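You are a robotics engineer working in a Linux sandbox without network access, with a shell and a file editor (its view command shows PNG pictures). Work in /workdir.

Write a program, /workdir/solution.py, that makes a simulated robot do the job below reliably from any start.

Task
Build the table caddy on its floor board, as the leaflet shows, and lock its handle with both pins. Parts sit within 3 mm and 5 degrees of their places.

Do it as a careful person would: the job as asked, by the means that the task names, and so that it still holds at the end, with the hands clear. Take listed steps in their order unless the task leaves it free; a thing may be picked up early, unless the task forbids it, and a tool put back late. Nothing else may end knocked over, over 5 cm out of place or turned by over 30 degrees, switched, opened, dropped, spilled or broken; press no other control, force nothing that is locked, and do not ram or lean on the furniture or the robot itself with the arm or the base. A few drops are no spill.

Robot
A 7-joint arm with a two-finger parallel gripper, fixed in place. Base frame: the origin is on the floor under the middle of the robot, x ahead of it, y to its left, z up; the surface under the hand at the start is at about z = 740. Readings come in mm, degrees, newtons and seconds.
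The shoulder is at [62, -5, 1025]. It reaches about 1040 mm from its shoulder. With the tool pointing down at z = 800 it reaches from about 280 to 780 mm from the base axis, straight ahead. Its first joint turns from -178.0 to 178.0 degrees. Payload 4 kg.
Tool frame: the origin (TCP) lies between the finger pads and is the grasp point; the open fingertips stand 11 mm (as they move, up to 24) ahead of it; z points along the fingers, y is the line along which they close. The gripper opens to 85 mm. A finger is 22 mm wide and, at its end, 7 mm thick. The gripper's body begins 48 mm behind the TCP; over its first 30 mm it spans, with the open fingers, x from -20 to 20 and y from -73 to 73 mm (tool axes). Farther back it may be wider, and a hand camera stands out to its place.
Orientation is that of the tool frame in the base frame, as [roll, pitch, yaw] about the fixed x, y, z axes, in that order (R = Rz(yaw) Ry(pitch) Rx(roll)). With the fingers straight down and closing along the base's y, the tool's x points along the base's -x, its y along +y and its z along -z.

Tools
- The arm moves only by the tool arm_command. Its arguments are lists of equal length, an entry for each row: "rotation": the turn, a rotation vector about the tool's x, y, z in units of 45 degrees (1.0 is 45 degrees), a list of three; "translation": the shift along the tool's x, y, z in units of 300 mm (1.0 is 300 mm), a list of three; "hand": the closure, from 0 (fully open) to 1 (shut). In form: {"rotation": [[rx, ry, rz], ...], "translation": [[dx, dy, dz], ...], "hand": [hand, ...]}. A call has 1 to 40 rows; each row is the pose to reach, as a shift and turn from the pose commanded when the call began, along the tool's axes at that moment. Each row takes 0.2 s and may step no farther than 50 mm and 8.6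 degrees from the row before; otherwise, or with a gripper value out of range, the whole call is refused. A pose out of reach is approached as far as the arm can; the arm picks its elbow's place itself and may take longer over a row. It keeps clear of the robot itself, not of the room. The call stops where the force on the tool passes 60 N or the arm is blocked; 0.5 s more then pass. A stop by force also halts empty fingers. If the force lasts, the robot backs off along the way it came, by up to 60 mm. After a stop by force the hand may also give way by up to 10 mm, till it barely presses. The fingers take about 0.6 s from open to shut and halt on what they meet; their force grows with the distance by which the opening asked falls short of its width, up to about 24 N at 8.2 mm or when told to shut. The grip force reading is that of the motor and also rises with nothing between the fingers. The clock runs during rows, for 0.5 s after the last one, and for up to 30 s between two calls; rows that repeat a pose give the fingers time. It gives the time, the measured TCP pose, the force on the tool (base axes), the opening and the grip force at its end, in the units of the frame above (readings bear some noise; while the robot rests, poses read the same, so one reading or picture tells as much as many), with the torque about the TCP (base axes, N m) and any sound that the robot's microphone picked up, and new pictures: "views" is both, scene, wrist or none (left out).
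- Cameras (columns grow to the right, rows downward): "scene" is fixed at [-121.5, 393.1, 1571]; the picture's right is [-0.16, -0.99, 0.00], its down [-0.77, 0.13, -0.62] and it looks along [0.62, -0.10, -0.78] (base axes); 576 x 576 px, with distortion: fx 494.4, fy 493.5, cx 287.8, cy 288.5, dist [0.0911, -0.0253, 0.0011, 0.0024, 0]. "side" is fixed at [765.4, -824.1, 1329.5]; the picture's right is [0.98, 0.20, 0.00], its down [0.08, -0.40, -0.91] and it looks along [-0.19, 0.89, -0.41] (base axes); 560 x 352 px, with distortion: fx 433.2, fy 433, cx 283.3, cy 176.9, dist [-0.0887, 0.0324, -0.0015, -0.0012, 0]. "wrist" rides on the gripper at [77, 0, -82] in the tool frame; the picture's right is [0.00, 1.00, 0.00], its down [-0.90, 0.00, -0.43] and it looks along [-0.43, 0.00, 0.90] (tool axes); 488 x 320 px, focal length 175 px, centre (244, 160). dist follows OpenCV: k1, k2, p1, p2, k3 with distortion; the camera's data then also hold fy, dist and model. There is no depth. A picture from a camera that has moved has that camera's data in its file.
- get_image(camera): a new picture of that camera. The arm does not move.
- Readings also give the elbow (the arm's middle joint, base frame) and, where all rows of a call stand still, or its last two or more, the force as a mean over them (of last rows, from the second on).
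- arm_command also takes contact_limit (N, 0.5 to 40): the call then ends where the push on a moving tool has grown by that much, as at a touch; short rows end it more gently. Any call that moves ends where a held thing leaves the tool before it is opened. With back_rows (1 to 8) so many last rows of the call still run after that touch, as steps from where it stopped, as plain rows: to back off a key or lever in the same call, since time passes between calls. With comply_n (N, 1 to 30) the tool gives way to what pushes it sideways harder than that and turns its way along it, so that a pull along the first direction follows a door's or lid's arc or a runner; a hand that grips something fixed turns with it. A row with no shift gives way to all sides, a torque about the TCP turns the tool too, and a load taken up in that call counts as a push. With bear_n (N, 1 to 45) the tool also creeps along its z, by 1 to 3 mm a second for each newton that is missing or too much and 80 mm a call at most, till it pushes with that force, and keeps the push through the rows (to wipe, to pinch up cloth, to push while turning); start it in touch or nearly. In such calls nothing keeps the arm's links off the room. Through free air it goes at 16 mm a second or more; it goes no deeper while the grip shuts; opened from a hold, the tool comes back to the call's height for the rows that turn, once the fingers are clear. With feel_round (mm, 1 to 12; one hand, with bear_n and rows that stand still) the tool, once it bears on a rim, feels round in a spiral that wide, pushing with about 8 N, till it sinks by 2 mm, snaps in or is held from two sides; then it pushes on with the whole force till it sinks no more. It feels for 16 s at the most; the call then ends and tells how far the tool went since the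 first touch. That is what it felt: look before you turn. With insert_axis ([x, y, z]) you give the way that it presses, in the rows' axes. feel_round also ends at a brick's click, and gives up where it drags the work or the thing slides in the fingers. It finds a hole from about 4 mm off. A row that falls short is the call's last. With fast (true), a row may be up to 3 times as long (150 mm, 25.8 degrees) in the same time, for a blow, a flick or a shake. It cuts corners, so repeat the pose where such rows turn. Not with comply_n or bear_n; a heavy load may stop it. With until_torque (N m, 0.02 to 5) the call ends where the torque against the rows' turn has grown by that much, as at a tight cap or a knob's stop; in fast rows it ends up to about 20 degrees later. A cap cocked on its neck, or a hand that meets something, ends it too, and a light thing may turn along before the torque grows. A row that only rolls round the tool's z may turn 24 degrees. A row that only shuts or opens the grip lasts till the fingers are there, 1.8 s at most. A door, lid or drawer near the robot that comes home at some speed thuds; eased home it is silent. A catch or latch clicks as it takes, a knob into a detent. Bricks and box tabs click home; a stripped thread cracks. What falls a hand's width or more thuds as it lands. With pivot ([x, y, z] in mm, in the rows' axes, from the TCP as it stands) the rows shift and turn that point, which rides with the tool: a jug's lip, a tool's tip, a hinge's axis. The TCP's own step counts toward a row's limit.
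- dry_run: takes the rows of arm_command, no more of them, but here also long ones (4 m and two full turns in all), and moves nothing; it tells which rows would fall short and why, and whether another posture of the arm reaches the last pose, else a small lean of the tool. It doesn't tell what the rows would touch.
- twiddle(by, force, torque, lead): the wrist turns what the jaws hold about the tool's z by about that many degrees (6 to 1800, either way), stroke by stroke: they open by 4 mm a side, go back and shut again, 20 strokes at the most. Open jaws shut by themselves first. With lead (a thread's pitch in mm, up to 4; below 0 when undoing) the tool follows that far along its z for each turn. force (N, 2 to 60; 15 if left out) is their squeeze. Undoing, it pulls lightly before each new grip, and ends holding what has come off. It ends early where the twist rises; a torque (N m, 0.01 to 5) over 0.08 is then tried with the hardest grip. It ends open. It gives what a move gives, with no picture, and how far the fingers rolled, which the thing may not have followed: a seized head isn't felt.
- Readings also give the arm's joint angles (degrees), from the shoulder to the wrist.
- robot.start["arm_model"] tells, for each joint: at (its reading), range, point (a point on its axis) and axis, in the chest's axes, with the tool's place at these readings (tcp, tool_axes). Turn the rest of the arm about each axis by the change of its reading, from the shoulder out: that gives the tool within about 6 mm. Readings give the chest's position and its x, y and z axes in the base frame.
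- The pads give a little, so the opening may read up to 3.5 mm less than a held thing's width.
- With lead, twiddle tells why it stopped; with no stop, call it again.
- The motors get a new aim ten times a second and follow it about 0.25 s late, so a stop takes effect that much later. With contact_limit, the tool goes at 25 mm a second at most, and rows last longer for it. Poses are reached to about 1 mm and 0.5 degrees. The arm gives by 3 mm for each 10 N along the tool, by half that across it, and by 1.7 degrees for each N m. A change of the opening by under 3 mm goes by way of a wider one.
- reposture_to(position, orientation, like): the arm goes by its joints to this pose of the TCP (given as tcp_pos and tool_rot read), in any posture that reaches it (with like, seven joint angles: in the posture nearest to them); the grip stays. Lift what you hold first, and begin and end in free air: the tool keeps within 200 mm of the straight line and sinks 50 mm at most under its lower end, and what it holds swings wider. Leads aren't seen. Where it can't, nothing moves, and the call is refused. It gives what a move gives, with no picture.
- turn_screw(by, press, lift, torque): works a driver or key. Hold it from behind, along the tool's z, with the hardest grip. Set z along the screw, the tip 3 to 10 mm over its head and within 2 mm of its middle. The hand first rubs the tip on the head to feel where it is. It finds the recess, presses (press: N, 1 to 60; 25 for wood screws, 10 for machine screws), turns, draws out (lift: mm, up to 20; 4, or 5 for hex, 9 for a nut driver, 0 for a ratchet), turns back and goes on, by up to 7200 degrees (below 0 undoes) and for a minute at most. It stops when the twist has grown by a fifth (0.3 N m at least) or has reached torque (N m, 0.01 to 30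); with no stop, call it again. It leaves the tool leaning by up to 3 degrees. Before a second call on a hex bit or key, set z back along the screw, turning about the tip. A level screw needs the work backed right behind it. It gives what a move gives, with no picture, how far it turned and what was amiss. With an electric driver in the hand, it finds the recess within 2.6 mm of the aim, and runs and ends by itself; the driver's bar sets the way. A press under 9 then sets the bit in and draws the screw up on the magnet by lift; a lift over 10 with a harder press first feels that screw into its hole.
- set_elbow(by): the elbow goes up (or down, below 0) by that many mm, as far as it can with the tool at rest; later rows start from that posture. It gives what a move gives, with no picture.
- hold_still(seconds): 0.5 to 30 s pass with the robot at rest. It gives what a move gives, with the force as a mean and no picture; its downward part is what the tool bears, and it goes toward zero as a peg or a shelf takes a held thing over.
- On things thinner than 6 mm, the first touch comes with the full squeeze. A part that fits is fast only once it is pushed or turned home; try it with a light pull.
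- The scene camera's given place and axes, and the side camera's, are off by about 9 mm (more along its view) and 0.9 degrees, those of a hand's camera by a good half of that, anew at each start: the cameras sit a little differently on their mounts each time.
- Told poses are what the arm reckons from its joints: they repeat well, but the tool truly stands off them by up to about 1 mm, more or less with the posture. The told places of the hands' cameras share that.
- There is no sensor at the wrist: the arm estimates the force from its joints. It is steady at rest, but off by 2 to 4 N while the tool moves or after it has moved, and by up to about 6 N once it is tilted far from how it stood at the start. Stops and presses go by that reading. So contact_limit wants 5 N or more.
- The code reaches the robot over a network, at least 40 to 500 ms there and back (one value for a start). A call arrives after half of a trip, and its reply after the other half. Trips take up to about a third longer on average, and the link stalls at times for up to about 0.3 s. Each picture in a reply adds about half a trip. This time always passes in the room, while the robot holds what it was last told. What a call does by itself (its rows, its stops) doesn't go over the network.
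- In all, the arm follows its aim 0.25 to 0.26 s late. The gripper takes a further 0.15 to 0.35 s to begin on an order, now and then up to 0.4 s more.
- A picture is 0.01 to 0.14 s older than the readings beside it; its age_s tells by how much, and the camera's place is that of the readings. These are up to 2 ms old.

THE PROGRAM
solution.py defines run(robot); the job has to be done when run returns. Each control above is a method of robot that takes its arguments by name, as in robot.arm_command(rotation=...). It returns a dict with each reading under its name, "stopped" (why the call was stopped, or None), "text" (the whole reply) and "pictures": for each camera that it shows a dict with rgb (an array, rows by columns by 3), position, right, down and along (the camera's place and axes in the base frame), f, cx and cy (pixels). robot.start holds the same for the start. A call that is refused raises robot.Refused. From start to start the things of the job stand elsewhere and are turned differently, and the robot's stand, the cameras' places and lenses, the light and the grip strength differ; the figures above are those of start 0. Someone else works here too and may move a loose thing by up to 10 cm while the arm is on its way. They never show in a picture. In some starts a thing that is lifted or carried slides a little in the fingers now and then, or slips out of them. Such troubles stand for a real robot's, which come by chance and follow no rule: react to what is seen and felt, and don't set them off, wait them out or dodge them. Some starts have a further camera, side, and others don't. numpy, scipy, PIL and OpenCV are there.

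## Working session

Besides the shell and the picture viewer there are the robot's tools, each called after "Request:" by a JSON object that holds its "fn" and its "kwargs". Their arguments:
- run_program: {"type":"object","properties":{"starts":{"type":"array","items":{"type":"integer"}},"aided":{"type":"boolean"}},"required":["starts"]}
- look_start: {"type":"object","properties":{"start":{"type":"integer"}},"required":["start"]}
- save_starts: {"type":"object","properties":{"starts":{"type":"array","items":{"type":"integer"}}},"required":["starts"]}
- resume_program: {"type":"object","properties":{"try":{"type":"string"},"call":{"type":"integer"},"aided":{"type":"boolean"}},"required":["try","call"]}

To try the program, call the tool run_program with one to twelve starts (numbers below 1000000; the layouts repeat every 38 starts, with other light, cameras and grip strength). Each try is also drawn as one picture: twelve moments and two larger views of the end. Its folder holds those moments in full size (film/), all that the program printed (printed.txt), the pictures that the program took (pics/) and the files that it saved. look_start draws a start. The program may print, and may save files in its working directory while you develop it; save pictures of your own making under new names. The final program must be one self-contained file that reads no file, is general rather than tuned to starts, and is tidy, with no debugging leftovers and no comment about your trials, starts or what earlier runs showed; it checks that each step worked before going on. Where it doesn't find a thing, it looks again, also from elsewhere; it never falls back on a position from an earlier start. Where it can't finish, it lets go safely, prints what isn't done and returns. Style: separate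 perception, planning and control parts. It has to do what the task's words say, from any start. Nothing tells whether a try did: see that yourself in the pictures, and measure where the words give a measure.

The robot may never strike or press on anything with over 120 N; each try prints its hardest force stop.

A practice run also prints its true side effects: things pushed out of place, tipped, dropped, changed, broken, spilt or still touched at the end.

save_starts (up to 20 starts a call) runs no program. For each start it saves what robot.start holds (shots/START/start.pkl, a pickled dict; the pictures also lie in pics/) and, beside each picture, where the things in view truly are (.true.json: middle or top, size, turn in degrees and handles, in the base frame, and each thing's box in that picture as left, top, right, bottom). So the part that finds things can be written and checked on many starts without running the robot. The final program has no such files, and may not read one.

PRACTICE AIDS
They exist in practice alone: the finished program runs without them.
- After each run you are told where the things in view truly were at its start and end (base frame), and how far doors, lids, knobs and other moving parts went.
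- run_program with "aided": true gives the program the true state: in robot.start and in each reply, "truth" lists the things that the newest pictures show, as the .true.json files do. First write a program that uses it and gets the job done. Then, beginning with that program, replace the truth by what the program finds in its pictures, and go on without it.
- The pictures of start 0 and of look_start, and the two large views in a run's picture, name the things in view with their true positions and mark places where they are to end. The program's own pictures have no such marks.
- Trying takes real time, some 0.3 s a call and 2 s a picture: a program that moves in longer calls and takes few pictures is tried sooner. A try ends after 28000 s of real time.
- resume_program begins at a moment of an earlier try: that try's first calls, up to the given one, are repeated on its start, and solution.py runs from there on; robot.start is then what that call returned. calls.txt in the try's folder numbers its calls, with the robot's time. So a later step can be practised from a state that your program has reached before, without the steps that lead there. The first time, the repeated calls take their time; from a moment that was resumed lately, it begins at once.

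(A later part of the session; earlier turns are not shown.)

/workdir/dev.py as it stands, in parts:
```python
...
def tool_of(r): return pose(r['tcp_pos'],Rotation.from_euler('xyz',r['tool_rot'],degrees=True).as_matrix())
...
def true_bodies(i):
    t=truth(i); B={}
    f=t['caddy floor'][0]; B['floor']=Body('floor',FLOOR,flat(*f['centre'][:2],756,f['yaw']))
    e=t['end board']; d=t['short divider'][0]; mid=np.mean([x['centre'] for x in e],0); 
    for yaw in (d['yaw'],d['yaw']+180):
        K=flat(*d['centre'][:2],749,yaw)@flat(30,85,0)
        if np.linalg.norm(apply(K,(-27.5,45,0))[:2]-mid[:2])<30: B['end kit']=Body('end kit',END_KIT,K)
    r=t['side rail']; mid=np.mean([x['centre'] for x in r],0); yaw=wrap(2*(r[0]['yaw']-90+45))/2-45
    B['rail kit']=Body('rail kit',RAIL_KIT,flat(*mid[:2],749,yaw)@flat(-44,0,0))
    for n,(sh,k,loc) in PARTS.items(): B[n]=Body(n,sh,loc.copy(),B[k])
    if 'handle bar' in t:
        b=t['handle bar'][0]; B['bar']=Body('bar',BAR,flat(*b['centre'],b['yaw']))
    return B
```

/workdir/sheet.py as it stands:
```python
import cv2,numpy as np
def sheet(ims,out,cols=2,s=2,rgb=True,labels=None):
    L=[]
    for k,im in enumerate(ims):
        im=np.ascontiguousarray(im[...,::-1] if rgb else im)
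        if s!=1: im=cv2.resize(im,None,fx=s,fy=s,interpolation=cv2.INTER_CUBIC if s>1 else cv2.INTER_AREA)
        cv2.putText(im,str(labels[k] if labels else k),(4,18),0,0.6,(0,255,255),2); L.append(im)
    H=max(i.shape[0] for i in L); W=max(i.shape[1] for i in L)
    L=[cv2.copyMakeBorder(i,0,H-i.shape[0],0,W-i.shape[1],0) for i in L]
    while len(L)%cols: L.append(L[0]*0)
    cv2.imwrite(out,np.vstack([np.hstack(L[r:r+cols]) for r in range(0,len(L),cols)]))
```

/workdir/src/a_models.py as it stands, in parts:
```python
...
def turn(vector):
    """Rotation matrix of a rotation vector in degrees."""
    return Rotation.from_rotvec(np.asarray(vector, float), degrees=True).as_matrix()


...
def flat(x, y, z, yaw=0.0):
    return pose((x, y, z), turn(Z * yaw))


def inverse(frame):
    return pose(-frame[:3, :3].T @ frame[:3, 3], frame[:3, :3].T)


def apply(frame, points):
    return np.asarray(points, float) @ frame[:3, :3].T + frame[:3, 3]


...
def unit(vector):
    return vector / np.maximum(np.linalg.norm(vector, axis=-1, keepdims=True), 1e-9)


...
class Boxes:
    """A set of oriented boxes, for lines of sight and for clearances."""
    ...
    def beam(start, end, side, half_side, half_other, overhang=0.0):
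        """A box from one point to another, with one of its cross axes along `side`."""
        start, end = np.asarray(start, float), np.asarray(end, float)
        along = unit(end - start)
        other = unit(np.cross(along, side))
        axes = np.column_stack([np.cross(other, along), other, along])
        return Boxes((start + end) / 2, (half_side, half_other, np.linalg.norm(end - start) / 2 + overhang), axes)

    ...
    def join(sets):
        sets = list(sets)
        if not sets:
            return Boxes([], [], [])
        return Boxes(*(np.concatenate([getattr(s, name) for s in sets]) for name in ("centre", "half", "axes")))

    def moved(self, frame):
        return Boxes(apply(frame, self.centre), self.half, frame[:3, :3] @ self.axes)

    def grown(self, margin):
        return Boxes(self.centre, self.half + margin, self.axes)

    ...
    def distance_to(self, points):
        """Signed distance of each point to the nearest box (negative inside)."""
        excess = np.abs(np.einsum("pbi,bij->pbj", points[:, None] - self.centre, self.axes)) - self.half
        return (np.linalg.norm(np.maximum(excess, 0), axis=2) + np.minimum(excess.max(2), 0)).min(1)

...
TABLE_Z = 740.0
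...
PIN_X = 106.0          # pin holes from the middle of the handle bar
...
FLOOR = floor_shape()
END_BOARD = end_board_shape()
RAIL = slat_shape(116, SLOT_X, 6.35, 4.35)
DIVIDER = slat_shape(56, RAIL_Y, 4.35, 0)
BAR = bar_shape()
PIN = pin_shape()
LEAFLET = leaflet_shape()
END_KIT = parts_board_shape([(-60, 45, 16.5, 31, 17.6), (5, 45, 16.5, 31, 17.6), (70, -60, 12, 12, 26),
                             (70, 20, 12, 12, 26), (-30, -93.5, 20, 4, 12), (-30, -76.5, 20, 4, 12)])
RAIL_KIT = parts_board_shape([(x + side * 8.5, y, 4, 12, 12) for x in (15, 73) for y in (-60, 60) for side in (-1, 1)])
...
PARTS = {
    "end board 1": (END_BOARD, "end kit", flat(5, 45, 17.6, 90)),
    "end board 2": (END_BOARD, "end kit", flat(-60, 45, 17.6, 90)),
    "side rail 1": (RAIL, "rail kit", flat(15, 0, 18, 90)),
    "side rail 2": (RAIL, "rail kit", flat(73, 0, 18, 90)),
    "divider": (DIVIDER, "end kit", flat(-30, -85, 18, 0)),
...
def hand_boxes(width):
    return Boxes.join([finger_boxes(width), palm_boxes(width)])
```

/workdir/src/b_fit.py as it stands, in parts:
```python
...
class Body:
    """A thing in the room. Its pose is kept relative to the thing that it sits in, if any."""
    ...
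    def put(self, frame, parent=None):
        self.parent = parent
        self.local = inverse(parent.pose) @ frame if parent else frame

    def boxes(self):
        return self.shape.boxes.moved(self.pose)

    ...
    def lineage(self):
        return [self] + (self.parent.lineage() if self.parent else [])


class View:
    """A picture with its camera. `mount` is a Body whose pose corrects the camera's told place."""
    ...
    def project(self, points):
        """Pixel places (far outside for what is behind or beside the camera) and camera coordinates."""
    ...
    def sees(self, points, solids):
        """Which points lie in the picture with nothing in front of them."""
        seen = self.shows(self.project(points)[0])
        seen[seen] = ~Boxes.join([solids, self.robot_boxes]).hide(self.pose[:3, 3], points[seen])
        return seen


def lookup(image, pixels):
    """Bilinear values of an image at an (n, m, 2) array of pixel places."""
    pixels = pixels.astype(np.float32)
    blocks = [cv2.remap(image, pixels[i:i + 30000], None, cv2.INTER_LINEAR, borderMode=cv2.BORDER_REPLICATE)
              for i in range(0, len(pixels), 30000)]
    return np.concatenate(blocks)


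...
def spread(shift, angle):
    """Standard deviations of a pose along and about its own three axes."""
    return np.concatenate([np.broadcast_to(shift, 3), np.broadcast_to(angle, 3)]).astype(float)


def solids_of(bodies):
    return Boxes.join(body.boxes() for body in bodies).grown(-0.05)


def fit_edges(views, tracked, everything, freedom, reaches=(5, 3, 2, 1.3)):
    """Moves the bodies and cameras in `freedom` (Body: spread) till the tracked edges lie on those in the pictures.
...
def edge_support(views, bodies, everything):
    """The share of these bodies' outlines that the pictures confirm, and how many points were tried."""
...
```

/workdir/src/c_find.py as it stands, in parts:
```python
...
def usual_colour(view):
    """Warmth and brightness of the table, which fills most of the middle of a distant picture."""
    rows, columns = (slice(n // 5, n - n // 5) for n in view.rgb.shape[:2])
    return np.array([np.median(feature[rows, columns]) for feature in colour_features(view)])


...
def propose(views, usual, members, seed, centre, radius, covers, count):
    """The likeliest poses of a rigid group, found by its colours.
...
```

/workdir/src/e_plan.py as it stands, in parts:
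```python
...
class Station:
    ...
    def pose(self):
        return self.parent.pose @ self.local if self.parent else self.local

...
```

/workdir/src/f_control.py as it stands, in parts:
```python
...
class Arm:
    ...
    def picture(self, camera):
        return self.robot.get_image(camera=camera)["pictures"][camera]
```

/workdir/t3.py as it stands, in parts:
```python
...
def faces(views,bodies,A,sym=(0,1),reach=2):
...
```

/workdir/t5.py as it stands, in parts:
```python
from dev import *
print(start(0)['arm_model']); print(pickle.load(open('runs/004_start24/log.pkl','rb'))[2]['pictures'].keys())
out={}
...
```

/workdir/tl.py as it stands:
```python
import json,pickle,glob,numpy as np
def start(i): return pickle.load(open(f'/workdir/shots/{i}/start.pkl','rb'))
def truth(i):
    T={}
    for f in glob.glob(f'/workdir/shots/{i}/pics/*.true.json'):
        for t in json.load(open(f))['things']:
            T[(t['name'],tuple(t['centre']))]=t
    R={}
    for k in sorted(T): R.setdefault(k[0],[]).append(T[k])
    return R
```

Request:
{"fn": "run_program", "kwargs": {"starts": [3,5,8,16,19,21,22,26,30,33,34,37]}}

```text
start 3: the program ran to its end; ended at 15 s after 11 calls; force stops 0; side effects: none; picture: runs/006_start3/film.png
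truly, at the start (base frame, mm): caddy floor middle [441.0, 439.0, 748.0], turned -47.0 degrees; end board middle [143.0, 648.0, 845.0], turned 56.0 degrees; side rail middle [628.0, 176.0, 767.0], turned 53.0 degrees; end board middle [197.0, 611.0, 845.0], turned 56.0 degrees; side rail middle [675.0, 141.0, 767.0], turned 53.0 degrees; short divider middle [95.0, 523.0, 767.0], turned -34.0 degrees; handle bar middle [327.0, 297.0, 748.0], turned -71.0 degrees; locking pin middle [192.0, 488.0, 779.0], turned -34.0 degrees; locking pin middle [237.0, 554.0, 779.0], turned -34.0 degrees; parts board middle [168.0, 577.0, 757.0], turned -34.0 degrees
truly, at the end (base frame, mm): caddy floor middle [441.0, 439.0, 748.0], turned -47.0 degrees; end board middle [143.0, 648.0, 845.0], turned 56.0 degrees; side rail middle [628.0, 176.0, 767.0], turned 53.0 degrees; end board middle [197.0, 611.0, 845.0], turned 56.0 degrees; side rail middle [675.0, 141.0, 767.0], turned 53.0 degrees; short divider middle [95.0, 523.0, 767.0], turned -34.0 degrees; handle bar middle [327.0, 297.0, 748.0], turned -71.0 degrees; locking pin middle [192.0, 488.0, 779.0], turned -34.0 degrees; locking pin middle [237.0, 554.0, 779.0], turned -34.0 degrees; caddy leaflet middle [607.0, 576.0, 873.0], turned -46.0 degrees; parts board middle [168.0, 577.0, 757.0], turned -34.0 degrees
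[456. 434. 756.] [86.9, 28.7, 0.0, 80.2, 0.0, 71.1, 93.0] (array([122.44112983]), array([92.85782198]))
[0.4 0.2] [49.7, 23.6, 3.5, 73.9, -1.4, 82.7, 151.2] [ 48. 150.] [-1.  0. -0.] None
[0.7 0.2] [52.2, 30.1, 23.5, 65.3, -11.7, 86.9, 78.8] [78. 70.] [-24.  34.  -3.] None
[0.4 0.2] [81.2, 34.0, 49.9, 66.2, -25.3, 90.0, -51.1] [ 79. -70.] [-72.  66. -21.] None

start 5: the program ran to its end; ended at 14 s after 11 calls; force stops 0; side effects: none; picture: runs/006_start5/film.png
truly, at the start (base frame, mm): caddy floor middle [338.0, 386.0, 748.0], turned -37.0 degrees; end board middle [157.0, 706.0, 845.0], turned 57.0 degrees; side rail middle [580.0, 218.0, 767.0], turned 42.0 degrees; end board middle [211.0, 671.0, 845.0], turned 57.0 degrees; side rail middle [619.0, 175.0, 767.0], turned 42.0 degrees; short divider middle [111.0, 581.0, 767.0], turned -33.0 degrees; handle bar middle [524.0, 437.0, 753.0], turned 142.0 degrees; locking pin middle [209.0, 547.0, 779.0], turned -33.0 degrees; locking pin middle [252.0, 615.0, 779.0], turned -33.0 degrees; parts board middle [183.0, 636.0, 757.0], turned -33.0 degrees
truly, at the end (base frame, mm): caddy floor middle [338.0, 386.0, 748.0], turned -37.0 degrees; end board middle [157.0, 706.0, 845.0], turned 57.0 degrees; side rail middle [580.0, 218.0, 767.0], turned 42.0 degrees; end board middle [211.0, 671.0, 845.0], turned 57.0 degrees; side rail middle [619.0, 175.0, 767.0], turned 42.0 degrees; short divider middle [111.0, 581.0, 767.0], turned -33.0 degrees; handle bar middle [524.0, 437.0, 753.0], turned 142.0 degrees; locking pin middle [209.0, 547.0, 779.0], turned -33.0 degrees; locking pin middle [252.0, 615.0, 779.0], turned -33.0 degrees; parts board middle [183.0, 636.0,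 757.0], turned -33.0 degrees
[316. 374. 756.] [63.4, 14.6, -1.0, 83.0, 0.3, 82.5, 115.7] (array([88.4148855]), array([115.78521886]))
[0.2 0.3] [53.0, 11.7, -2.9, 90.7, 0.5, 77.4, 149.7] [ 48. 150.] [ 7. -5.  0.] None
[0.8 0.2] [56.5, 20.0, 13.4, 79.6, -4.5, 81.1, 74.4] [93. 70.] [-12.  11.   0.] None
[0.5 0.3] [87.2, 21.4, 35.3, 80.4, -12.2, 81.9, -58.7] [ 94. -70.] [-49.  30.  -6.] None

start 8: the program ran to its end; ended at 20 s after 12 calls; force stops 0; side effects: none; picture: runs/006_start8/film.png
truly, at the start (base frame, mm): caddy floor middle [371.0, 345.0, 748.0], turned 73.0 degrees; end board middle [208.0, 650.0, 845.0], turned 50.0 degrees; side rail middle [649.0, 147.0, 767.0], turned 41.0 degrees; end board middle [258.0, 609.0, 845.0], turned 50.0 degrees; side rail middle [687.0, 103.0, 767.0], turned 41.0 degrees; short divider middle [149.0, 531.0, 767.0], turned -40.0 degrees; handle bar middle [529.0, 153.0, 757.0], turned -157.0 degrees; locking pin middle [242.0, 487.0, 779.0], turned -40.0 degrees; locking pin middle [293.0, 548.0, 779.0], turned -40.0 degrees; parts board middle [639.0, 158.0, 750.0], turned -49.0 degrees
truly, at the end (base frame, mm): caddy floor middle [371.0, 345.0, 748.0], turned 73.0 degrees; end board middle [208.0, 650.0, 845.0], turned 50.0 degrees; side rail middle [649.0, 147.0, 767.0], turned 41.0 degrees; end board middle [258.0, 609.0, 845.0], turned 50.0 degrees; side rail middle [687.0, 103.0, 767.0], turned 41.0 degrees; short divider middle [149.0, 531.0, 767.0], turned -40.0 degrees; handle bar middle [529.0, 153.0, 757.0], turned -157.0 degrees; locking pin middle [242.0, 487.0, 779.0], turned -40.0 degrees; locking pin middle [293.0, 548.0, 779.0], turned -40.0 degrees; parts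 board middle [226.0, 578.0, 757.0], turned -40.0 degrees; caddy leaflet middle [631.0, 550.0, 873.0], turned -48.0 degrees
[356. 354. 756.] [-25.3, 24.0, -65.5, 84.9, 21.9, 85.1, 139.8] (array([13.66782544]), array([161.44405819]))
[7.1, 13.3, -14.6, 85.5, 3.3, 81.6, 118.2]
[0.8 0.1] [24.8, 15.8, -33.4, 88.1, 8.7, 78.8, 141.2] [ 48. 150.] [ 44. -31.  -4.] None
[0.7 0.2] [33.5, 21.7, -13.0, 77.5, 5.0, 81.3, 65.9] [92. 70.] [ 20. -21.  -2.] None
[0.4 0.5] [61.8, 20.6, 5.9, 78.4, -2.2, 80.7, -67.6] [ 94. -70.] [-4.  2. -0.] None

start 16: the program ran to its end; ended at 24 s after 12 calls; force stops 0; side effects: none; picture: runs/006_start16/film.png
truly, at the start (base frame, mm): caddy floor middle [381.0, 508.0, 748.0], turned -111.0 degrees; end board middle [198.0, 804.0, 845.0], turned 42.0 degrees; side rail middle [618.0, 348.0, 767.0], turned 41.0 degrees; end board middle [241.0, 755.0, 845.0], turned 42.0 degrees; side rail middle [657.0, 305.0, 767.0], turned 41.0 degrees; short divider middle [121.0, 695.0, 767.0], turned -48.0 degrees; handle bar middle [533.0, 377.0, 757.0], turned -129.0 degrees; locking pin middle [206.0, 637.0, 779.0], turned -48.0 degrees; locking pin middle [266.0, 690.0, 779.0], turned -48.0 degrees
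truly, at the end (base frame, mm): caddy floor middle [381.0, 508.0, 748.0], turned -111.0 degrees; end board middle [198.0, 804.0, 845.0], turned 42.0 degrees; side rail middle [618.0, 348.0, 767.0], turned 41.0 degrees; end board middle [241.0, 755.0, 845.0], turned 42.0 degrees; side rail middle [657.0, 305.0, 767.0], turned 41.0 degrees; short divider middle [121.0, 695.0, 767.0], turned -48.0 degrees; handle bar middle [533.0, 377.0, 757.0], turned -129.0 degrees; locking pin middle [206.0, 637.0, 779.0], turned -48.0 degrees; locking pin middle [266.0, 690.0, 779.0], turned -48.0 degrees; parts board middle [204.0, 729.0, 757.0], turned -48.0 degrees
[364. 518. 756.] [127.0, -51.6, 74.3, 93.9, 50.0, 99.7, 130.0] (array([-35.59055032]), array([-177.86351677]))
[-29.2, 15.5, -35.6, 85.2, 8.9, 82.3, 143.0]
[1.6 0.5] [30.8, 32.4, -52.5, 72.3, 25.4, 87.2, 129.3] [ 50. 149.] [108. -41. -27.] None
[0.6 0.2] [35.7, 32.4, -30.2, 63.8, 15.6, 87.5, 59.2] [78. 70.] [ 56. -36. -10.] None
[0.5 0.5] [65.0, 29.3, -4.4, 64.9, 2.3, 85.6, -71.1] [ 79. -70.] [14. -5. -1.] None

start 19: the program ran to its end; ended at 15 s after 11 calls; force stops 0; side effects: none; picture: runs/006_start19/film.png
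truly, at the start (base frame, mm): caddy floor middle [390.0, 403.0, 748.0], turned -55.0 degrees; end board middle [252.0, 768.0, 845.0], turned 53.0 degrees; side rail middle [658.0, 220.0, 767.0], turned 35.0 degrees; end board middle [304.0, 729.0, 845.0], turned 53.0 degrees; side rail middle [691.0, 172.0, 767.0], turned 35.0 degrees; short divider middle [198.0, 646.0, 767.0], turned -37.0 degrees; handle bar middle [723.0, 232.0, 757.0], turned -145.0 degrees; locking pin middle [293.0, 606.0, 779.0], turned -37.0 degrees; locking pin middle [341.0, 670.0, 779.0], turned -37.0 degrees; parts board middle [273.0, 696.0, 757.0], turned -37.0 degrees
truly, at the end (base frame, mm): caddy floor middle [390.0, 403.0, 748.0], turned -55.0 degrees; end board middle [252.0, 768.0, 845.0], turned 53.0 degrees; side rail middle [658.0, 220.0, 767.0], turned 35.0 degrees; end board middle [304.0, 729.0, 845.0], turned 53.0 degrees; side rail middle [691.0, 172.0, 767.0], turned 35.0 degrees; short divider middle [198.0, 646.0, 767.0], turned -37.0 degrees; handle bar middle [723.0, 232.0, 757.0], turned -145.0 degrees; locking pin middle [293.0, 606.0, 779.0], turned -37.0 degrees; locking pin middle [341.0, 670.0, 779.0], turned -37.0 degrees; parts board middle [273.0, 696.0, 757.0], turned -37.0 degrees
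[388. 402. 756.] [81.5, 18.4, 3.5, 79.5, -1.1, 82.1, 102.1] (array([89.62516241]), array([100.90478087]))
[0.5 0.2] [54.7, 20.6, 6.0, 78.3, -2.1, 81.4, 152.0] [ 48. 150.] [-4.  3. -0.] None
[0.4 0.1] [56.7, 30.1, 25.9, 65.6, -12.7, 87.0, 79.6] [78. 70.] [-29.  35.  -4.] None
[0.8 0.5] [86.0, 34.7, 53.6, 66.7, -27.2, 90.4, -49.8] [ 80. -70.] [-80.  68. -25.] None

start 21: the program ran to its end; ended at 15 s after 11 calls; force stops 0; side effects: none; picture: runs/006_start21/film.png
truly, at the start (base frame, mm): caddy floor middle [414.0, 360.0, 748.0], turned 3.0 degrees; end board middle [170.0, 628.0, 845.0], turned 37.0 degrees; side rail middle [578.0, 139.0, 767.0], turned 45.0 degrees; end board middle [210.0, 576.0, 845.0], turned 37.0 degrees; side rail middle [619.0, 98.0, 767.0], turned 45.0 degrees; short divider middle [85.0, 525.0, 767.0], turned -53.0 degrees; handle bar middle [647.0, 21.0, 748.0], turned -130.0 degrees; locking pin middle [166.0, 461.0, 779.0], turned -53.0 degrees; locking pin middle [229.0, 509.0, 779.0], turned -53.0 degrees; parts board middle [567.0, 150.0, 750.0], turned -45.0 degrees; caddy leaflet middle [577.0, 549.0, 873.0], turned -45.0 degrees
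truly, at the end (base frame, mm): caddy floor middle [414.0, 360.0, 748.0], turned 3.0 degrees; end board middle [170.0, 628.0, 845.0], turned 37.0 degrees; side rail middle [578.0, 139.0, 767.0], turned 45.0 degrees; end board middle [210.0, 576.0, 845.0], turned 37.0 degrees; side rail middle [619.0, 98.0, 767.0], turned 45.0 degrees; short divider middle [85.0, 525.0, 767.0], turned -53.0 degrees; handle bar middle [647.0, 21.0, 748.0], turned -130.0 degrees; locking pin middle [166.0, 461.0, 779.0], turned -53.0 degrees; locking pin middle [229.0, 509.0, 779.0], turned -53.0 degrees; caddy leaflet middle [577.0, 549.0, 873.0], turned -45.0 degrees; parts board middle [171.0, 553.0, 757.0], turned -53.0 degrees; parts board middle [567.0, 150.0, 750.0], turned -45.0 degrees
[380. 326. 756.] [0.3, 26.2, -38.1, 91.0, 17.0, 68.6, 138.3] (array([36.47240086]), array([153.84253305]))
[0.6 0.3] [10.3, 17.6, -47.1, 89.0, 12.9, 79.0, 137.1] [ 47. 150.] [ 60. -48.  -9.] None
[0.6 0.1] [20.6, 22.7, -25.8, 77.8, 9.7, 81.8, 61.6] [93. 70.] [ 35. -40.  -5.] None
[0.7 0.2] [50.4, 20.5, -4.5, 78.8, 1.8, 80.7, -71.4] [ 94. -70.] [11. -8. -1.] None

start 22: the program ran to its end; ended at 18 s after 12 calls; force stops 0; side effects: none; picture: runs/006_start22/film.png
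truly, at the start (base frame, mm): caddy floor middle [305.0, 420.0, 748.0], turned -52.0 degrees; end board middle [162.0, 755.0, 845.0], turned 25.0 degrees; side rail middle [579.0, 295.0, 767.0], turned 43.0 degrees; end board middle [189.0, 696.0, 845.0], turned 25.0 degrees; side rail middle [619.0, 252.0, 767.0], turned 43.0 degrees; short divider middle [57.0, 674.0, 767.0], turned -65.0 degrees; handle bar middle [630.0, 163.0, 748.0], turned -136.0 degrees; locking pin middle [121.0, 594.0, 779.0], turned -65.0 degrees; locking pin middle [194.0, 627.0, 779.0], turned -65.0 degrees; parts board middle [569.0, 306.0, 750.0], turned -47.0 degrees
truly, at the end (base frame, mm): caddy floor middle [305.0, 420.0, 748.0], turned -52.0 degrees; end board middle [162.0, 755.0, 845.0], turned 25.0 degrees; side rail middle [579.0, 295.0, 767.0], turned 43.0 degrees; end board middle [189.0, 696.0, 845.0], turned 25.0 degrees; side rail middle [619.0, 252.0, 767.0], turned 43.0 degrees; short divider middle [57.0, 674.0, 767.0], turned -65.0 degrees; handle bar middle [630.0, 163.0, 748.0], turned -136.0 degrees; locking pin middle [121.0, 594.0, 779.0], turned -65.0 degrees; locking pin middle [194.0, 627.0, 779.0], turned -65.0 degrees; parts board middle [146.0, 682.0, 757.0], turned -65.0 degrees
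[296. 406. 756.] [-37.9, 35.2, -61.0, 83.9, 30.9, 78.9, 155.5] (array([-34.69632108]), array([-177.56544036]))
[-33.5, 29.4, -54.1, 73.0, 23.6, 89.0, 132.3]
[1.2 0.3] [15.6, 27.1, -68.5, 86.5, 25.2, 83.4, 125.4] [ 47. 150.] [132. -46. -31.] None
[0.4 0.2] [26.7, 27.4, -41.5, 75.0, 17.9, 84.2, 55.2] [90. 70.] [ 75. -46. -14.] None
[0.6 0.2] [57.7, 23.0, -15.6, 75.8, 6.1, 81.8, -75.1] [ 92. -70.] [ 33. -11.  -2.] None

start 26: the program ran to its end; ended at 18 s after 12 calls; force stops 0; side effects: none; picture: runs/006_start26/film.png
truly, at the start (base frame, mm): caddy floor middle [432.0, 277.0, 748.0], turned 120.0 degrees; end board middle [242.0, 549.0, 845.0], turned 40.0 degrees; side rail middle [638.0, 53.0, 767.0], turned 45.0 degrees; end board middle [283.0, 499.0, 845.0], turned 40.0 degrees; side rail middle [679.0, 12.0, 767.0], turned 45.0 degrees; short divider middle [161.0, 443.0, 767.0], turned -50.0 degrees; handle bar middle [748.0, -3.0, 748.0], turned -140.0 degrees; locking pin middle [244.0, 382.0, 779.0], turned -50.0 degrees; locking pin middle [306.0, 433.0, 779.0], turned -50.0 degrees; parts board middle [628.0, 64.0, 750.0], turned -45.0 degrees
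truly, at the end (base frame, mm): caddy floor middle [432.0, 277.0, 748.0], turned 120.0 degrees; end board middle [242.0, 549.0, 845.0], turned 40.0 degrees; side rail middle [638.0, 53.0, 767.0], turned 45.0 degrees; end board middle [283.0, 499.0, 845.0], turned 40.0 degrees; side rail middle [679.0, 12.0, 767.0], turned 45.0 degrees; short divider middle [161.0, 443.0, 767.0], turned -50.0 degrees; handle bar middle [748.0, -3.0, 748.0], turned -140.0 degrees; locking pin middle [244.0, 382.0, 779.0], turned -50.0 degrees; locking pin middle [306.0, 433.0, 779.0], turned -50.0 degrees; parts board middle [246.0, 474.0, 757.0], turned -50.0 degrees; caddy leaflet middle [662.0, 435.0, 873.0], turned -48.0 degrees
[416. 266. 756.] [-31.7, 25.7, -70.7, 83.0, 24.1, 88.2, 142.0] (array([0.12797094]), array([165.95734302]))
[0.4, 13.3, -17.5, 85.7, 4.2, 81.5, 108.7]
[1.  0.4] [10.0, 13.3, -33.4, 90.9, 7.2, 77.9, 142.9] [ 46. 151.] [ 31. -36.  -4.] None
[0.9 0.5] [17.9, 19.7, -15.8, 80.7, 5.4, 80.6, 64.7] [95. 69.] [ 17. -27.  -2.] None
[0.7 0.2] [46.0, 18.6, 2.1, 81.3, -0.7, 80.0, -68.9] [ 96. -70.] [ 2. -2.  0.] None

start 30: the program ran to its end; ended at 14 s after 11 calls; force stops 0; side effects: none; picture: runs/006_start30/film.png
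truly, at the start (base frame, mm): caddy floor middle [305.0, 308.0, 748.0], turned -51.0 degrees; end board middle [115.0, 663.0, 845.0], turned 72.0 degrees; side rail middle [578.0, 210.0, 767.0], turned 45.0 degrees; end board middle [177.0, 644.0, 845.0], turned 72.0 degrees; side rail middle [619.0, 169.0, 767.0], turned 45.0 degrees; short divider middle [104.0, 531.0, 767.0], turned -18.0 degrees; handle bar middle [446.0, 397.0, 753.0], turned 153.0 degrees; locking pin middle [207.0, 524.0, 779.0], turned -18.0 degrees; locking pin middle [232.0, 600.0, 779.0], turned -18.0 degrees; parts board middle [567.0, 221.0, 750.0], turned -45.0 degrees
truly, at the end (base frame, mm): caddy floor middle [305.0, 308.0, 748.0], turned -51.0 degrees; end board middle [115.0, 663.0, 845.0], turned 72.0 degrees; side rail middle [578.0, 210.0, 767.0], turned 45.0 degrees; end board middle [177.0, 644.0, 845.0], turned 72.0 degrees; side rail middle [619.0, 169.0, 767.0], turned 45.0 degrees; short divider middle [104.0, 531.0, 767.0], turned -18.0 degrees; handle bar middle [446.0, 397.0, 753.0], turned 153.0 degrees; locking pin middle [207.0, 524.0, 779.0], turned -18.0 degrees; locking pin middle [232.0, 600.0, 779.0], turned -18.0 degrees; parts board middle [159.0, 602.0, 757.0], turned -18.0 degrees; parts board middle [567.0, 221.0, 750.0], turned -45.0 degrees
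[324. 298. 756.] [47.9, 14.9, 0.0, 85.4, 0.0, 79.7, 132.1] (array([97.05683977]), array([132.0122784]))
[0.2 0.3] [45.5, 4.6, -3.3, 99.2, 0.6, 76.2, 149.5] [ 49. 150.] [ 5. -5. -0.] None
[0.2 0.6] [44.8, 12.4, 6.2, 89.8, -1.9, 78.0, 72.4] [102.  71.] [-2.  1.  0.] None
[0.4 0.6] [70.4, 12.4, 17.7, 90.3, -3.5, 77.8, -66.5] [103. -71.] [-14.   9.  -1.] None

start 33: the program ran to its end; ended at 17 s after 12 calls; force stops 0; side effects: none; picture: runs/006_start33/film.png
truly, at the start (base frame, mm): caddy floor middle [560.0, 457.0, 748.0], turned 118.0 degrees; end board middle [286.0, 675.0, 845.0], turned 45.0 degrees; side rail middle [718.0, 226.0, 767.0], turned 42.0 degrees; end board middle [332.0, 629.0, 845.0], turned 45.0 degrees; side rail middle [757.0, 183.0, 767.0], turned 42.0 degrees; short divider middle [215.0, 562.0, 767.0], turned -45.0 degrees; handle bar middle [431.0, 361.0, 748.0], turned 129.0 degrees; locking pin middle [304.0, 509.0, 779.0], turned -45.0 degrees; locking pin middle [360.0, 565.0, 779.0], turned -45.0 degrees
truly, at the end (base frame, mm): caddy floor middle [560.0, 457.0, 748.0], turned 118.0 degrees; end board middle [286.0, 675.0, 845.0], turned 45.0 degrees; side rail middle [718.0, 226.0, 767.0], turned 42.0 degrees; end board middle [332.0, 629.0, 845.0], turned 45.0 degrees; side rail middle [757.0, 183.0, 767.0], turned 42.0 degrees; short divider middle [215.0, 562.0, 767.0], turned -45.0 degrees; handle bar middle [431.0, 361.0, 748.0], turned 129.0 degrees; locking pin middle [304.0, 509.0, 779.0], turned -45.0 degrees; locking pin middle [360.0, 565.0, 779.0], turned -45.0 degrees; parts board middle [297.0, 601.0, 757.0], turned -45.0 degrees; caddy leaflet middle [720.0, 611.0, 873.0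], turned -44.0 degrees
[576. 442. 756.] [-28.1, 21.6, -61.1, 83.0, 18.8, 86.3, 147.5] (array([-0.57701371]), array([166.1923379]))
[-0.5, 13.4, -17.9, 85.5, 3.9, 81.8, 113.2]
[1.5 0.6] [20.4, 27.6, -34.0, 72.7, 15.3, 84.4, 137.3] [ 50. 149.] [ 53. -50. -10.] None
[0.4 0.4] [24.9, 30.2, -13.9, 64.2, 6.7, 86.2, 65.5] [78. 70.] [ 19. -28.  -3.] None
[0.3 0.2] [55.0, 29.1, 11.8, 65.3, -5.7, 85.9, -65.7] [ 79. -70.] [-13.  12.  -0.] None

start 34: the program ran to its end; ended at 17 s after 11 calls; force stops 0; side effects: none; picture: runs/006_start34/film.png
truly, at the start (base frame, mm): caddy floor middle [440.0, 415.0, 748.0], turned 53.0 degrees; end board middle [200.0, 684.0, 845.0], turned 61.0 degrees; side rail middle [588.0, 227.0, 767.0], turned 31.0 degrees; end board middle [257.0, 653.0, 845.0], turned 61.0 degrees; side rail middle [618.0, 177.0, 767.0], turned 31.0 degrees; short divider middle [165.0, 555.0, 767.0], turned -29.0 degrees; handle bar middle [780.0, 113.0, 748.0], turned -156.0 degrees; locking pin middle [264.0, 529.0, 779.0], turned -29.0 degrees; locking pin middle [303.0, 600.0, 779.0], turned -29.0 degrees; parts board middle [580.0, 240.0, 750.0], turned -59.0 degrees
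truly, at the end (base frame, mm): caddy floor middle [440.0, 415.0, 748.0], turned 53.0 degrees; end board middle [200.0, 684.0, 845.0], turned 61.0 degrees; side rail middle [588.0, 227.0, 767.0], turned 31.0 degrees; end board middle [257.0, 653.0, 845.0], turned 61.0 degrees; side rail middle [618.0, 177.0, 767.0], turned 31.0 degrees; short divider middle [165.0, 555.0, 767.0], turned -29.0 degrees; handle bar middle [780.0, 113.0, 748.0], turned -156.0 degrees; locking pin middle [264.0, 529.0, 779.0], turned -29.0 degrees; locking pin middle [303.0, 600.0, 779.0], turned -29.0 degrees; parts board middle [232.0, 616.0, 757.0], turned -29.0 degrees; caddy leaflet middle [661.0, 594.0, 873.0], turned -46.0 degrees; parts board middle [580.0, 240.0, 750.0], turned -59.0 degrees
[428. 418. 756.] [6.1, 18.7, -33.7, 99.2, 11.3, 65.4, 137.1] (array([52.73900377]), array([148.42033208]))
[0.4 0.1] [25.6, 28.6, -39.3, 72.6, 17.7, 84.9, 135.5] [ 48. 150.] [ 69. -48. -14.] None
[0.6 0.3] [30.6, 30.6, -18.4, 64.4, 9.4, 86.1, 63.6] [80. 70.] [ 30. -31.  -4.] None
[1.4 0.1] [59.6, 29.5, 5.8, 64.4, -2.9, 86.3, -67.7] [ 77. -70.] [-5.  2.  0.] None

start 37: the program ran to its end; ended at 14 s after 11 calls; force stops 0; side effects: none; picture: runs/006_start37/film.png
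truly, at the start (base frame, mm): caddy floor middle [481.0, 422.0, 748.0], turned 58.0 degrees; end board middle [201.0, 764.0, 845.0], turned 38.0 degrees; side rail middle [648.0, 281.0, 767.0], turned 45.0 degrees; end board middle [240.0, 712.0, 845.0], turned 38.0 degrees; side rail middle [689.0, 240.0, 767.0], turned 45.0 degrees; short divider middle [116.0, 660.0, 767.0], turned -52.0 degrees; handle bar middle [740.0, 196.0, 748.0], turned 45.0 degrees; locking pin middle [197.0, 597.0, 779.0], turned -52.0 degrees; locking pin middle [260.0, 645.0, 779.0], turned -52.0 degrees; parts board middle [202.0, 689.0, 757.0], turned -52.0 degrees
truly, at the end (base frame, mm): caddy floor middle [481.0, 422.0, 748.0], turned 58.0 degrees; end board middle [201.0, 764.0, 845.0], turned 38.0 degrees; side rail middle [648.0, 281.0, 767.0], turned 45.0 degrees; end board middle [240.0, 712.0, 845.0], turned 38.0 degrees; side rail middle [689.0, 240.0, 767.0], turned 45.0 degrees; short divider middle [116.0, 660.0, 767.0], turned -52.0 degrees; handle bar middle [740.0, 196.0, 748.0], turned 45.0 degrees; locking pin middle [197.0, 597.0, 779.0], turned -52.0 degrees; locking pin middle [260.0, 645.0, 779.0], turned -52.0 degrees; parts board middle [638.0, 291.0, 750.0], turned -45.0 degrees; caddy leaflet middle [659.0, 653.0, 873.0], turned -51.0 degrees; parts board middle [202.0, 689.0, 757.0], turned -52.0 degrees
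[488. 430. 756.] [57.2, 18.2, -1.0, 88.6, 0.3, 73.3, 121.8] (array([116.2553086]), array([122.01297691]))
[0.6 0.1] [43.5, 23.7, -2.2, 73.7, 0.8, 82.7, 149.5] [ 48. 150.] [ 7. -7. -1.] None
[0.8 0.2] [47.6, 29.6, 19.3, 65.2, -9.3, 86.4, 76.9] [79. 70.] [-18.  26.  -3.] None
[0.3 0.2] [76.4, 33.0, 44.8, 65.8, -22.5, 89.4, -53.0] [ 78. -70.] [-62.  60. -16.] None
```

```bash
cd /workdir && cat > src/d_scene.py <<'E'
ON_TABLE = spread((6, 6, 0.2), (0.03, 0.03, 2))
KITS = {"end kit": END_KIT, "rail kit": RAIL_KIT}


def resting_turns(shape):
    """The ways in which a loose part can lie, apart from turns about the vertical."""
    angles = {END_BOARD: (90,), RAIL: (90, 0, 180), DIVIDER: (90, 0, 180), BAR: (0,), PIN: (90,)}[shape]
    return [turn(X * angle) for angle in angles]


def resting_pose(shape, rotation, ground, spot=(0, 0)):
    """The pose of a shape that is turned so and rests on the ground with its middle over a spot."""
    middle = rotation @ shape.middle
    return pose((spot[0] - middle[0], spot[1] - middle[1], ground - (shape.corners @ rotation[2]).min()), rotation)


class Scene:
    """What is known of the things on the table and of the cameras."""

    def __init__(self, start):
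        self.hand = Body("hand", None)
        self.grip = Body("grip", None, parent=self.hand)      # takes up whatever a held part has slid
        self.floor = Body("floor board", FLOOR)
        self.leaflet = Body("leaflet", LEAFLET)
        self.bar = Body("handle bar", BAR)
        self.kits = {name: Body(name, shape) for name, shape in KITS.items()}
        self.parts = {name: Body(name, shape, local, self.kits[kit]) for name, (shape, kit, local) in PARTS.items()}
        self.parts[self.bar.name] = self.bar
        self.placed = set()
        self.mounts = {name: Body(name, None) for name in start["pictures"]}
        self.usual = {}

    def things(self):
        bodies = [self.floor, self.leaflet, *self.kits.values(), *self.parts.values()]
        return [body for body in bodies if body.lineage()[-1] in self.placed or self.hand in body.lineage()]

    def family(self, head):
        return [head] + [part for part in self.parts.values() if head in part.lineage()[1:]]

    def in_hand(self, part):
        return inverse(self.hand.pose) @ part.pose

    def view(self, name, picture, robot_boxes):
        view = View(name, picture, self.mounts[name], robot_boxes)
        self.usual.setdefault(name, usual_colour(view))
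        return view

    def support(self, views, bodies):
        return edge_support(views, bodies, self.things())

    def confirmed(self, views, bodies, share=0.6):
        found, tried = self.support(views, bodies)
        return found >= share and tried >= 12

    def fit(self, views, tracked, freedom, reaches=(5, 3, 2, 1.3)):
        """Fits some bodies; the fixed cameras give a little, as the arm's told pose is a little off."""
        freedom = dict(freedom)
        for view in views:
            freedom.setdefault(view.slack, spread(0.15, 0.03) if view.name == "wrist" else spread(1.0, 0.04))
        return fit_edges(views, tracked, self.things(), freedom, reaches)

    def find(self, body, views, centre, radius, edge_views=None):
        """Searches the pictures for a thing and whatever sits in it. Returns whether it was found."""
        before, family = (body.local, body.parent), self.family(body)
        members = [(member.shape, inverse(body.pose) @ member.pose) for member in family
                   if member.shape.wood != "board" and (member is body or member.shape is not PIN)]
        if body in self.parts.values():
            seeds = [resting_pose(body.shape, rotation, ground) for rotation in resting_turns(body.shape)
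                     for ground in (TABLE_Z, TABLE_Z + 9, TABLE_Z + 16)]
            freedom = spread(5, 4)
        else:
            seeds, freedom = [flat(0, 0, TABLE_Z - body.shape.low[2])], ON_TABLE
        covers = Boxes.join(thing.boxes() for thing in self.things() if thing not in family and thing.shape.wood != "board"
                            and (thing is not self.floor or body.shape.wood == "orange"))
        proposals = [p for seed in seeds for p in propose(views, self.usual, members, seed, centre, radius, covers, 6)]
        self.placed.add(body)
        best = (0.0, None)
        for colour, frame in sorted(proposals, key=lambda proposal: -proposal[0])[:8]:
            body.put(frame)
            fit_edges(edge_views or views, family, self.things(), {body: freedom}, (7, 4, 2.5, 1.5))
            share, tried = self.support(edge_views or views, family)
            if share > 0.55 and tried >= 20 and colour > 0.25:
                best = max(best, (share + 0.3 * colour, body.pose), key=lambda entry: entry[0])
        if best[1] is None:
            body.local, body.parent = before
            self.placed.discard(body)
            return False
        body.put(best[1])
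        if body is self.bar:
            self.read_pin_holes(views)
        return True

    def read_pin_holes(self, views):
        """Turns the model of the bar by a quarter if its holes show in the other pair of faces."""
        solids, darkness = solids_of(self.things()), []
        for axis in (Z, Y):
            depth, weight = 0.0, 1e-6
            for view, end, side in itertools.product(views, (-1, 1), (-1, 1)):
                spots = apply(self.bar.pose, [end * (PIN_X + step) * X + side * 8.3 * axis for step in (0, -9, 9)])
                sight = view.pose[:3, 3] - spots[0]
                sharpness = (view.focal[0] * (side * self.bar.pose[:3, :3] @ axis) @ sight / (sight @ sight)) ** 2
                if view.sees(spots, solids).all():
                    level = np.log(lookup(view.image, view.project(spots)[0][None])[0].mean(1) + 4)
                    depth, weight = depth + sharpness * (level[1:].min() - level[0]), weight + sharpness
            darkness.append(depth / weight if weight > 0.01 else 0.15)
        if darkness[1] > darkness[0]:
            self.bar.local = self.bar.local @ pose(rotation=turn(X * 90))

    def calibrate(self, views):
        """Fits all that was found and the cameras' mounts to all these pictures together."""
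        things = self.things()
        freedom = {body: spread(3, 2) if body is self.bar else ON_TABLE for body in things if body.parent is None}
        for name, mount in self.mounts.items():
            freedom[mount] = spread(5, 0.6) if name == "wrist" else spread(12, 1.0)
        for view in views:
            freedom[view.slack] = spread(0.35, 0.04) if view.name == "wrist" else spread(0.01, 0.001)
        fit_edges(views, things, things, freedom, (6, 4, 2.5, 1.5, 1.3))

    def align_fixed_camera(self, views):
        """A first correction of a fixed camera's place, from where it shows the floor board."""
        mount, told = views[0].mount, views[0].told
        seed = flat(0, 0, self.floor.pose[2, 3])
        seen = propose(views, self.usual, [(FLOOR, np.eye(4))], seed, self.floor.pose[:2, 3], 80, Boxes.join([]), 1)[0][1]
        sights = [unit(apply(inverse(views[0].pose), frame[:3, 3])) for frame in (self.floor.pose, seen)]
        start = mount.local @ pose(rotation=turn(np.degrees(np.cross(sights[1], sights[0]))))
        mount.local = start
        fit_edges(views, [self.floor], self.things(), {mount: spread(12, 1.0)}, (6, 4, 2.5, 1.5))


E
cat > t8.py <<'E'
from dev import *
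def robot_boxes(name,tool,elbow,width=85):
    hb=hand_boxes(width).grown(2)
    if name=='wrist':
        keep=np.array([Boxes(hb.centre[i],hb.half[i],hb.axes[i]).distance_to(np.array([[77,0,-82.]]))[0]>8 for i in range(len(hb.centre))])
        return Boxes(hb.centre[keep],hb.half[keep],hb.axes[keep]).moved(tool)
    w=apply(tool,-310*Z)
    return Boxes.join([hb.moved(tool),Boxes.beam(w,elbow,Z,55,55,45),Boxes.beam((60,0,1025),elbow,Z,55,55,45)])
out={}
for d in sorted(glob.glob('runs/006_*'),key=lambda d:int(d.split('start')[1])):
    i=int(d.split('start')[1])
    if sys.argv[1:] and str(i) not in sys.argv: continue
    st,log=pickle.load(open(d+'/log.pkl','rb')); t=time.time()
    S=Scene(st); V=[S.view(n,p,robot_boxes(n,l['pose'],l['elbow'])) for l in log for n,p in l['pictures'].items()]
    V+=[S.view(n,p,robot_boxes(n,tool_of(st),st['elbow'])) for n,p in st['pictures'].items()]
    W=[v for v in V if v.name=='wrist']; T=true_bodies(i); res=[]
    ok=S.find(S.floor,V,(400,350),400,W[:1]); S.calibrate(W)
    for n in ('scene','side'): S.align_fixed_camera([v for v in V if v.name==n])
    for b in (S.leaflet,*S.kits.values(),S.bar):
        ok=S.find(b,V,S.floor.pose[:2,3],520,W); 
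        if not ok: res.append(b.name+' MISSING')
    S.calibrate(V)
    for b,n in ((S.floor,'floor'),(S.kits['end kit'],)*2,(S.kits['rail kit'],)*2,(S.bar,'bar')):
        n=n if isinstance(n,str) else n.name
        res.append(f'{n} {np.round((b.pose-T[n].pose)[:3,3],1)} {S.support(W,S.family(b))[0]:.2f}')
    print(i,' '.join(res),'L',np.round(apply(S.leaflet.pose,(0,94,0))[:2]),f'{S.support(V,[S.leaflet])[0]:.2f} hole {S.bar.pose[2,2]:.1f}',[round(float(S.support([v for v in V if v.name==n],S.things())[0]),2) for n in S.mounts],f'{time.time()-t:.0f}s',flush=True)
    out[i]=S.leaflet.pose
pickle.dump(out,open('v/leaf.pkl','wb'))
E
timeout 570 python t8.py
```

```text
3 floor [-0.5  1.3 -0.4] 1.00 end kit [-0.2  1.  -0.1] 0.92 rail kit [-1.2  0.6 -0.2] 0.96 bar [-0.7  0.6 -0.1] 0.99 L [607. 577.] 0.85 hole 1.0 [0.9, 0.95, 0.94] 13s
5 floor [ 0.3 -0.1  0.1] 1.00 end kit [0.8 0.  0.3] 0.92 rail kit [0.9 0.3 0. ] 0.95 bar [ 1.  -0.2  1. ] 0.95 L [615. 590.] 0.77 hole 1.0 [0.88, 0.94, 0.91] 13s
8 leaflet MISSING floor [ 0.4 -0.6 -0. ] 1.00 end kit [-0.4  0.5  0.7] 0.93 rail kit [-0.2 -1.5 -0.1] 0.95 bar [ 0.1 -1.3 -0. ] 0.98 L [ 0. 94.] 0.31 hole 1.0 [0.98, 0.96, 0.97] 12s
16 leaflet MISSING floor [ 1.3 -0.7 -0.1] 0.99 end kit [ 1.7 -2.   0.2] 0.91 rail kit [ 0.8 -1.3  0.1] 0.92 bar [ 1.  -0.8  0. ] 0.99 L [ 0. 94.] 0.35 hole 1.0 [0.88, 0.94, 0.97] 12s
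19 leaflet MISSING floor [ 3.2 -4.5 -0.2] 0.75 end kit [ 6.7 -3.  -0.6] 0.80 rail kit [ 1.1 -6.9 -0.1] 0.93 bar [ -4.2 -12.7  -0.4] 0.91 L [ 0. 94.] 0.36 hole 1.0 [0.85, 0.81, 0.49] 12s
21 floor [-0.3 -0.1 -0.2] 1.00 end kit [-0.1  1.   0.1] 0.93 rail kit [-1.   0.3 -0.1] 0.90 bar [-1.3 -0.4  0. ] 1.00 L [578. 549.] 0.80 hole 1.0 [0.94, 0.93, 0.51] 11s
22 floor [ 0.1  0.1 -0.2] 1.00 end kit [  5.2 -11.1   0.2] 0.77 rail kit [ 0.8 -0.2  0.1] 0.95 bar [ 0.7  0.4 -0.1] 1.00 L [590. 671.] 0.66 hole 1.0 [0.75, 0.9, 0.94] 10s
26 floor [-0.6 -1.4 -0.3] 1.00 end kit [-7.2  8.   0. ] 0.58 rail kit [-0.6 -1.3 -0.2] 0.94 bar [-3.1  1.   2.4] 0.89 L [662. 434.] 0.81 hole 1.0 [0.81, 0.86, 0.58] 11s
30 floor [ 0.5  0.1 -0.1] 1.00 end kit [ 0.9  0.  -0.1] 0.95 rail kit [ 0.8 -0.  -0.1] 0.94 bar [ 1.5  0.5 -0.4] 0.99 L [585. 611.] 0.65 hole 1.0 [0.85, 0.95, 0.95] 10sTraceback (most recent call last):
  File "/workdir/t8.py", line 17, in <module>
    ok=S.find(S.floor,V,(400,350),400,W[:1]); S.calibrate(W)
                                              ~~~~~~~~~~~^^^
  File "<string>", line 802, in calibrate
  File "<string>", line 542, in fit_edges
  File "<string>", line 542, in <genexpr>
  File "<string>", line 470, in __init__
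ValueError: not enough values to unpack (expected 5, got 0)
```

```bash
cd /workdir && cat > t9.py <<'E'
from dev import *
ims=[];lab=[]
for i in (8,19,26,33):
    st,log=pickle.load(open(f'runs/006_start{i}/log.pkl','rb'))
    ims+=[l['pictures']['wrist']['rgb'] for l in log]+[st['pictures']['side']['rgb'][:320,:488]]; lab+=[i]*4
sheet(ims,'v/a.png',4,1,labels=lab)
E
python t9.py
```

```text
(no output)
```

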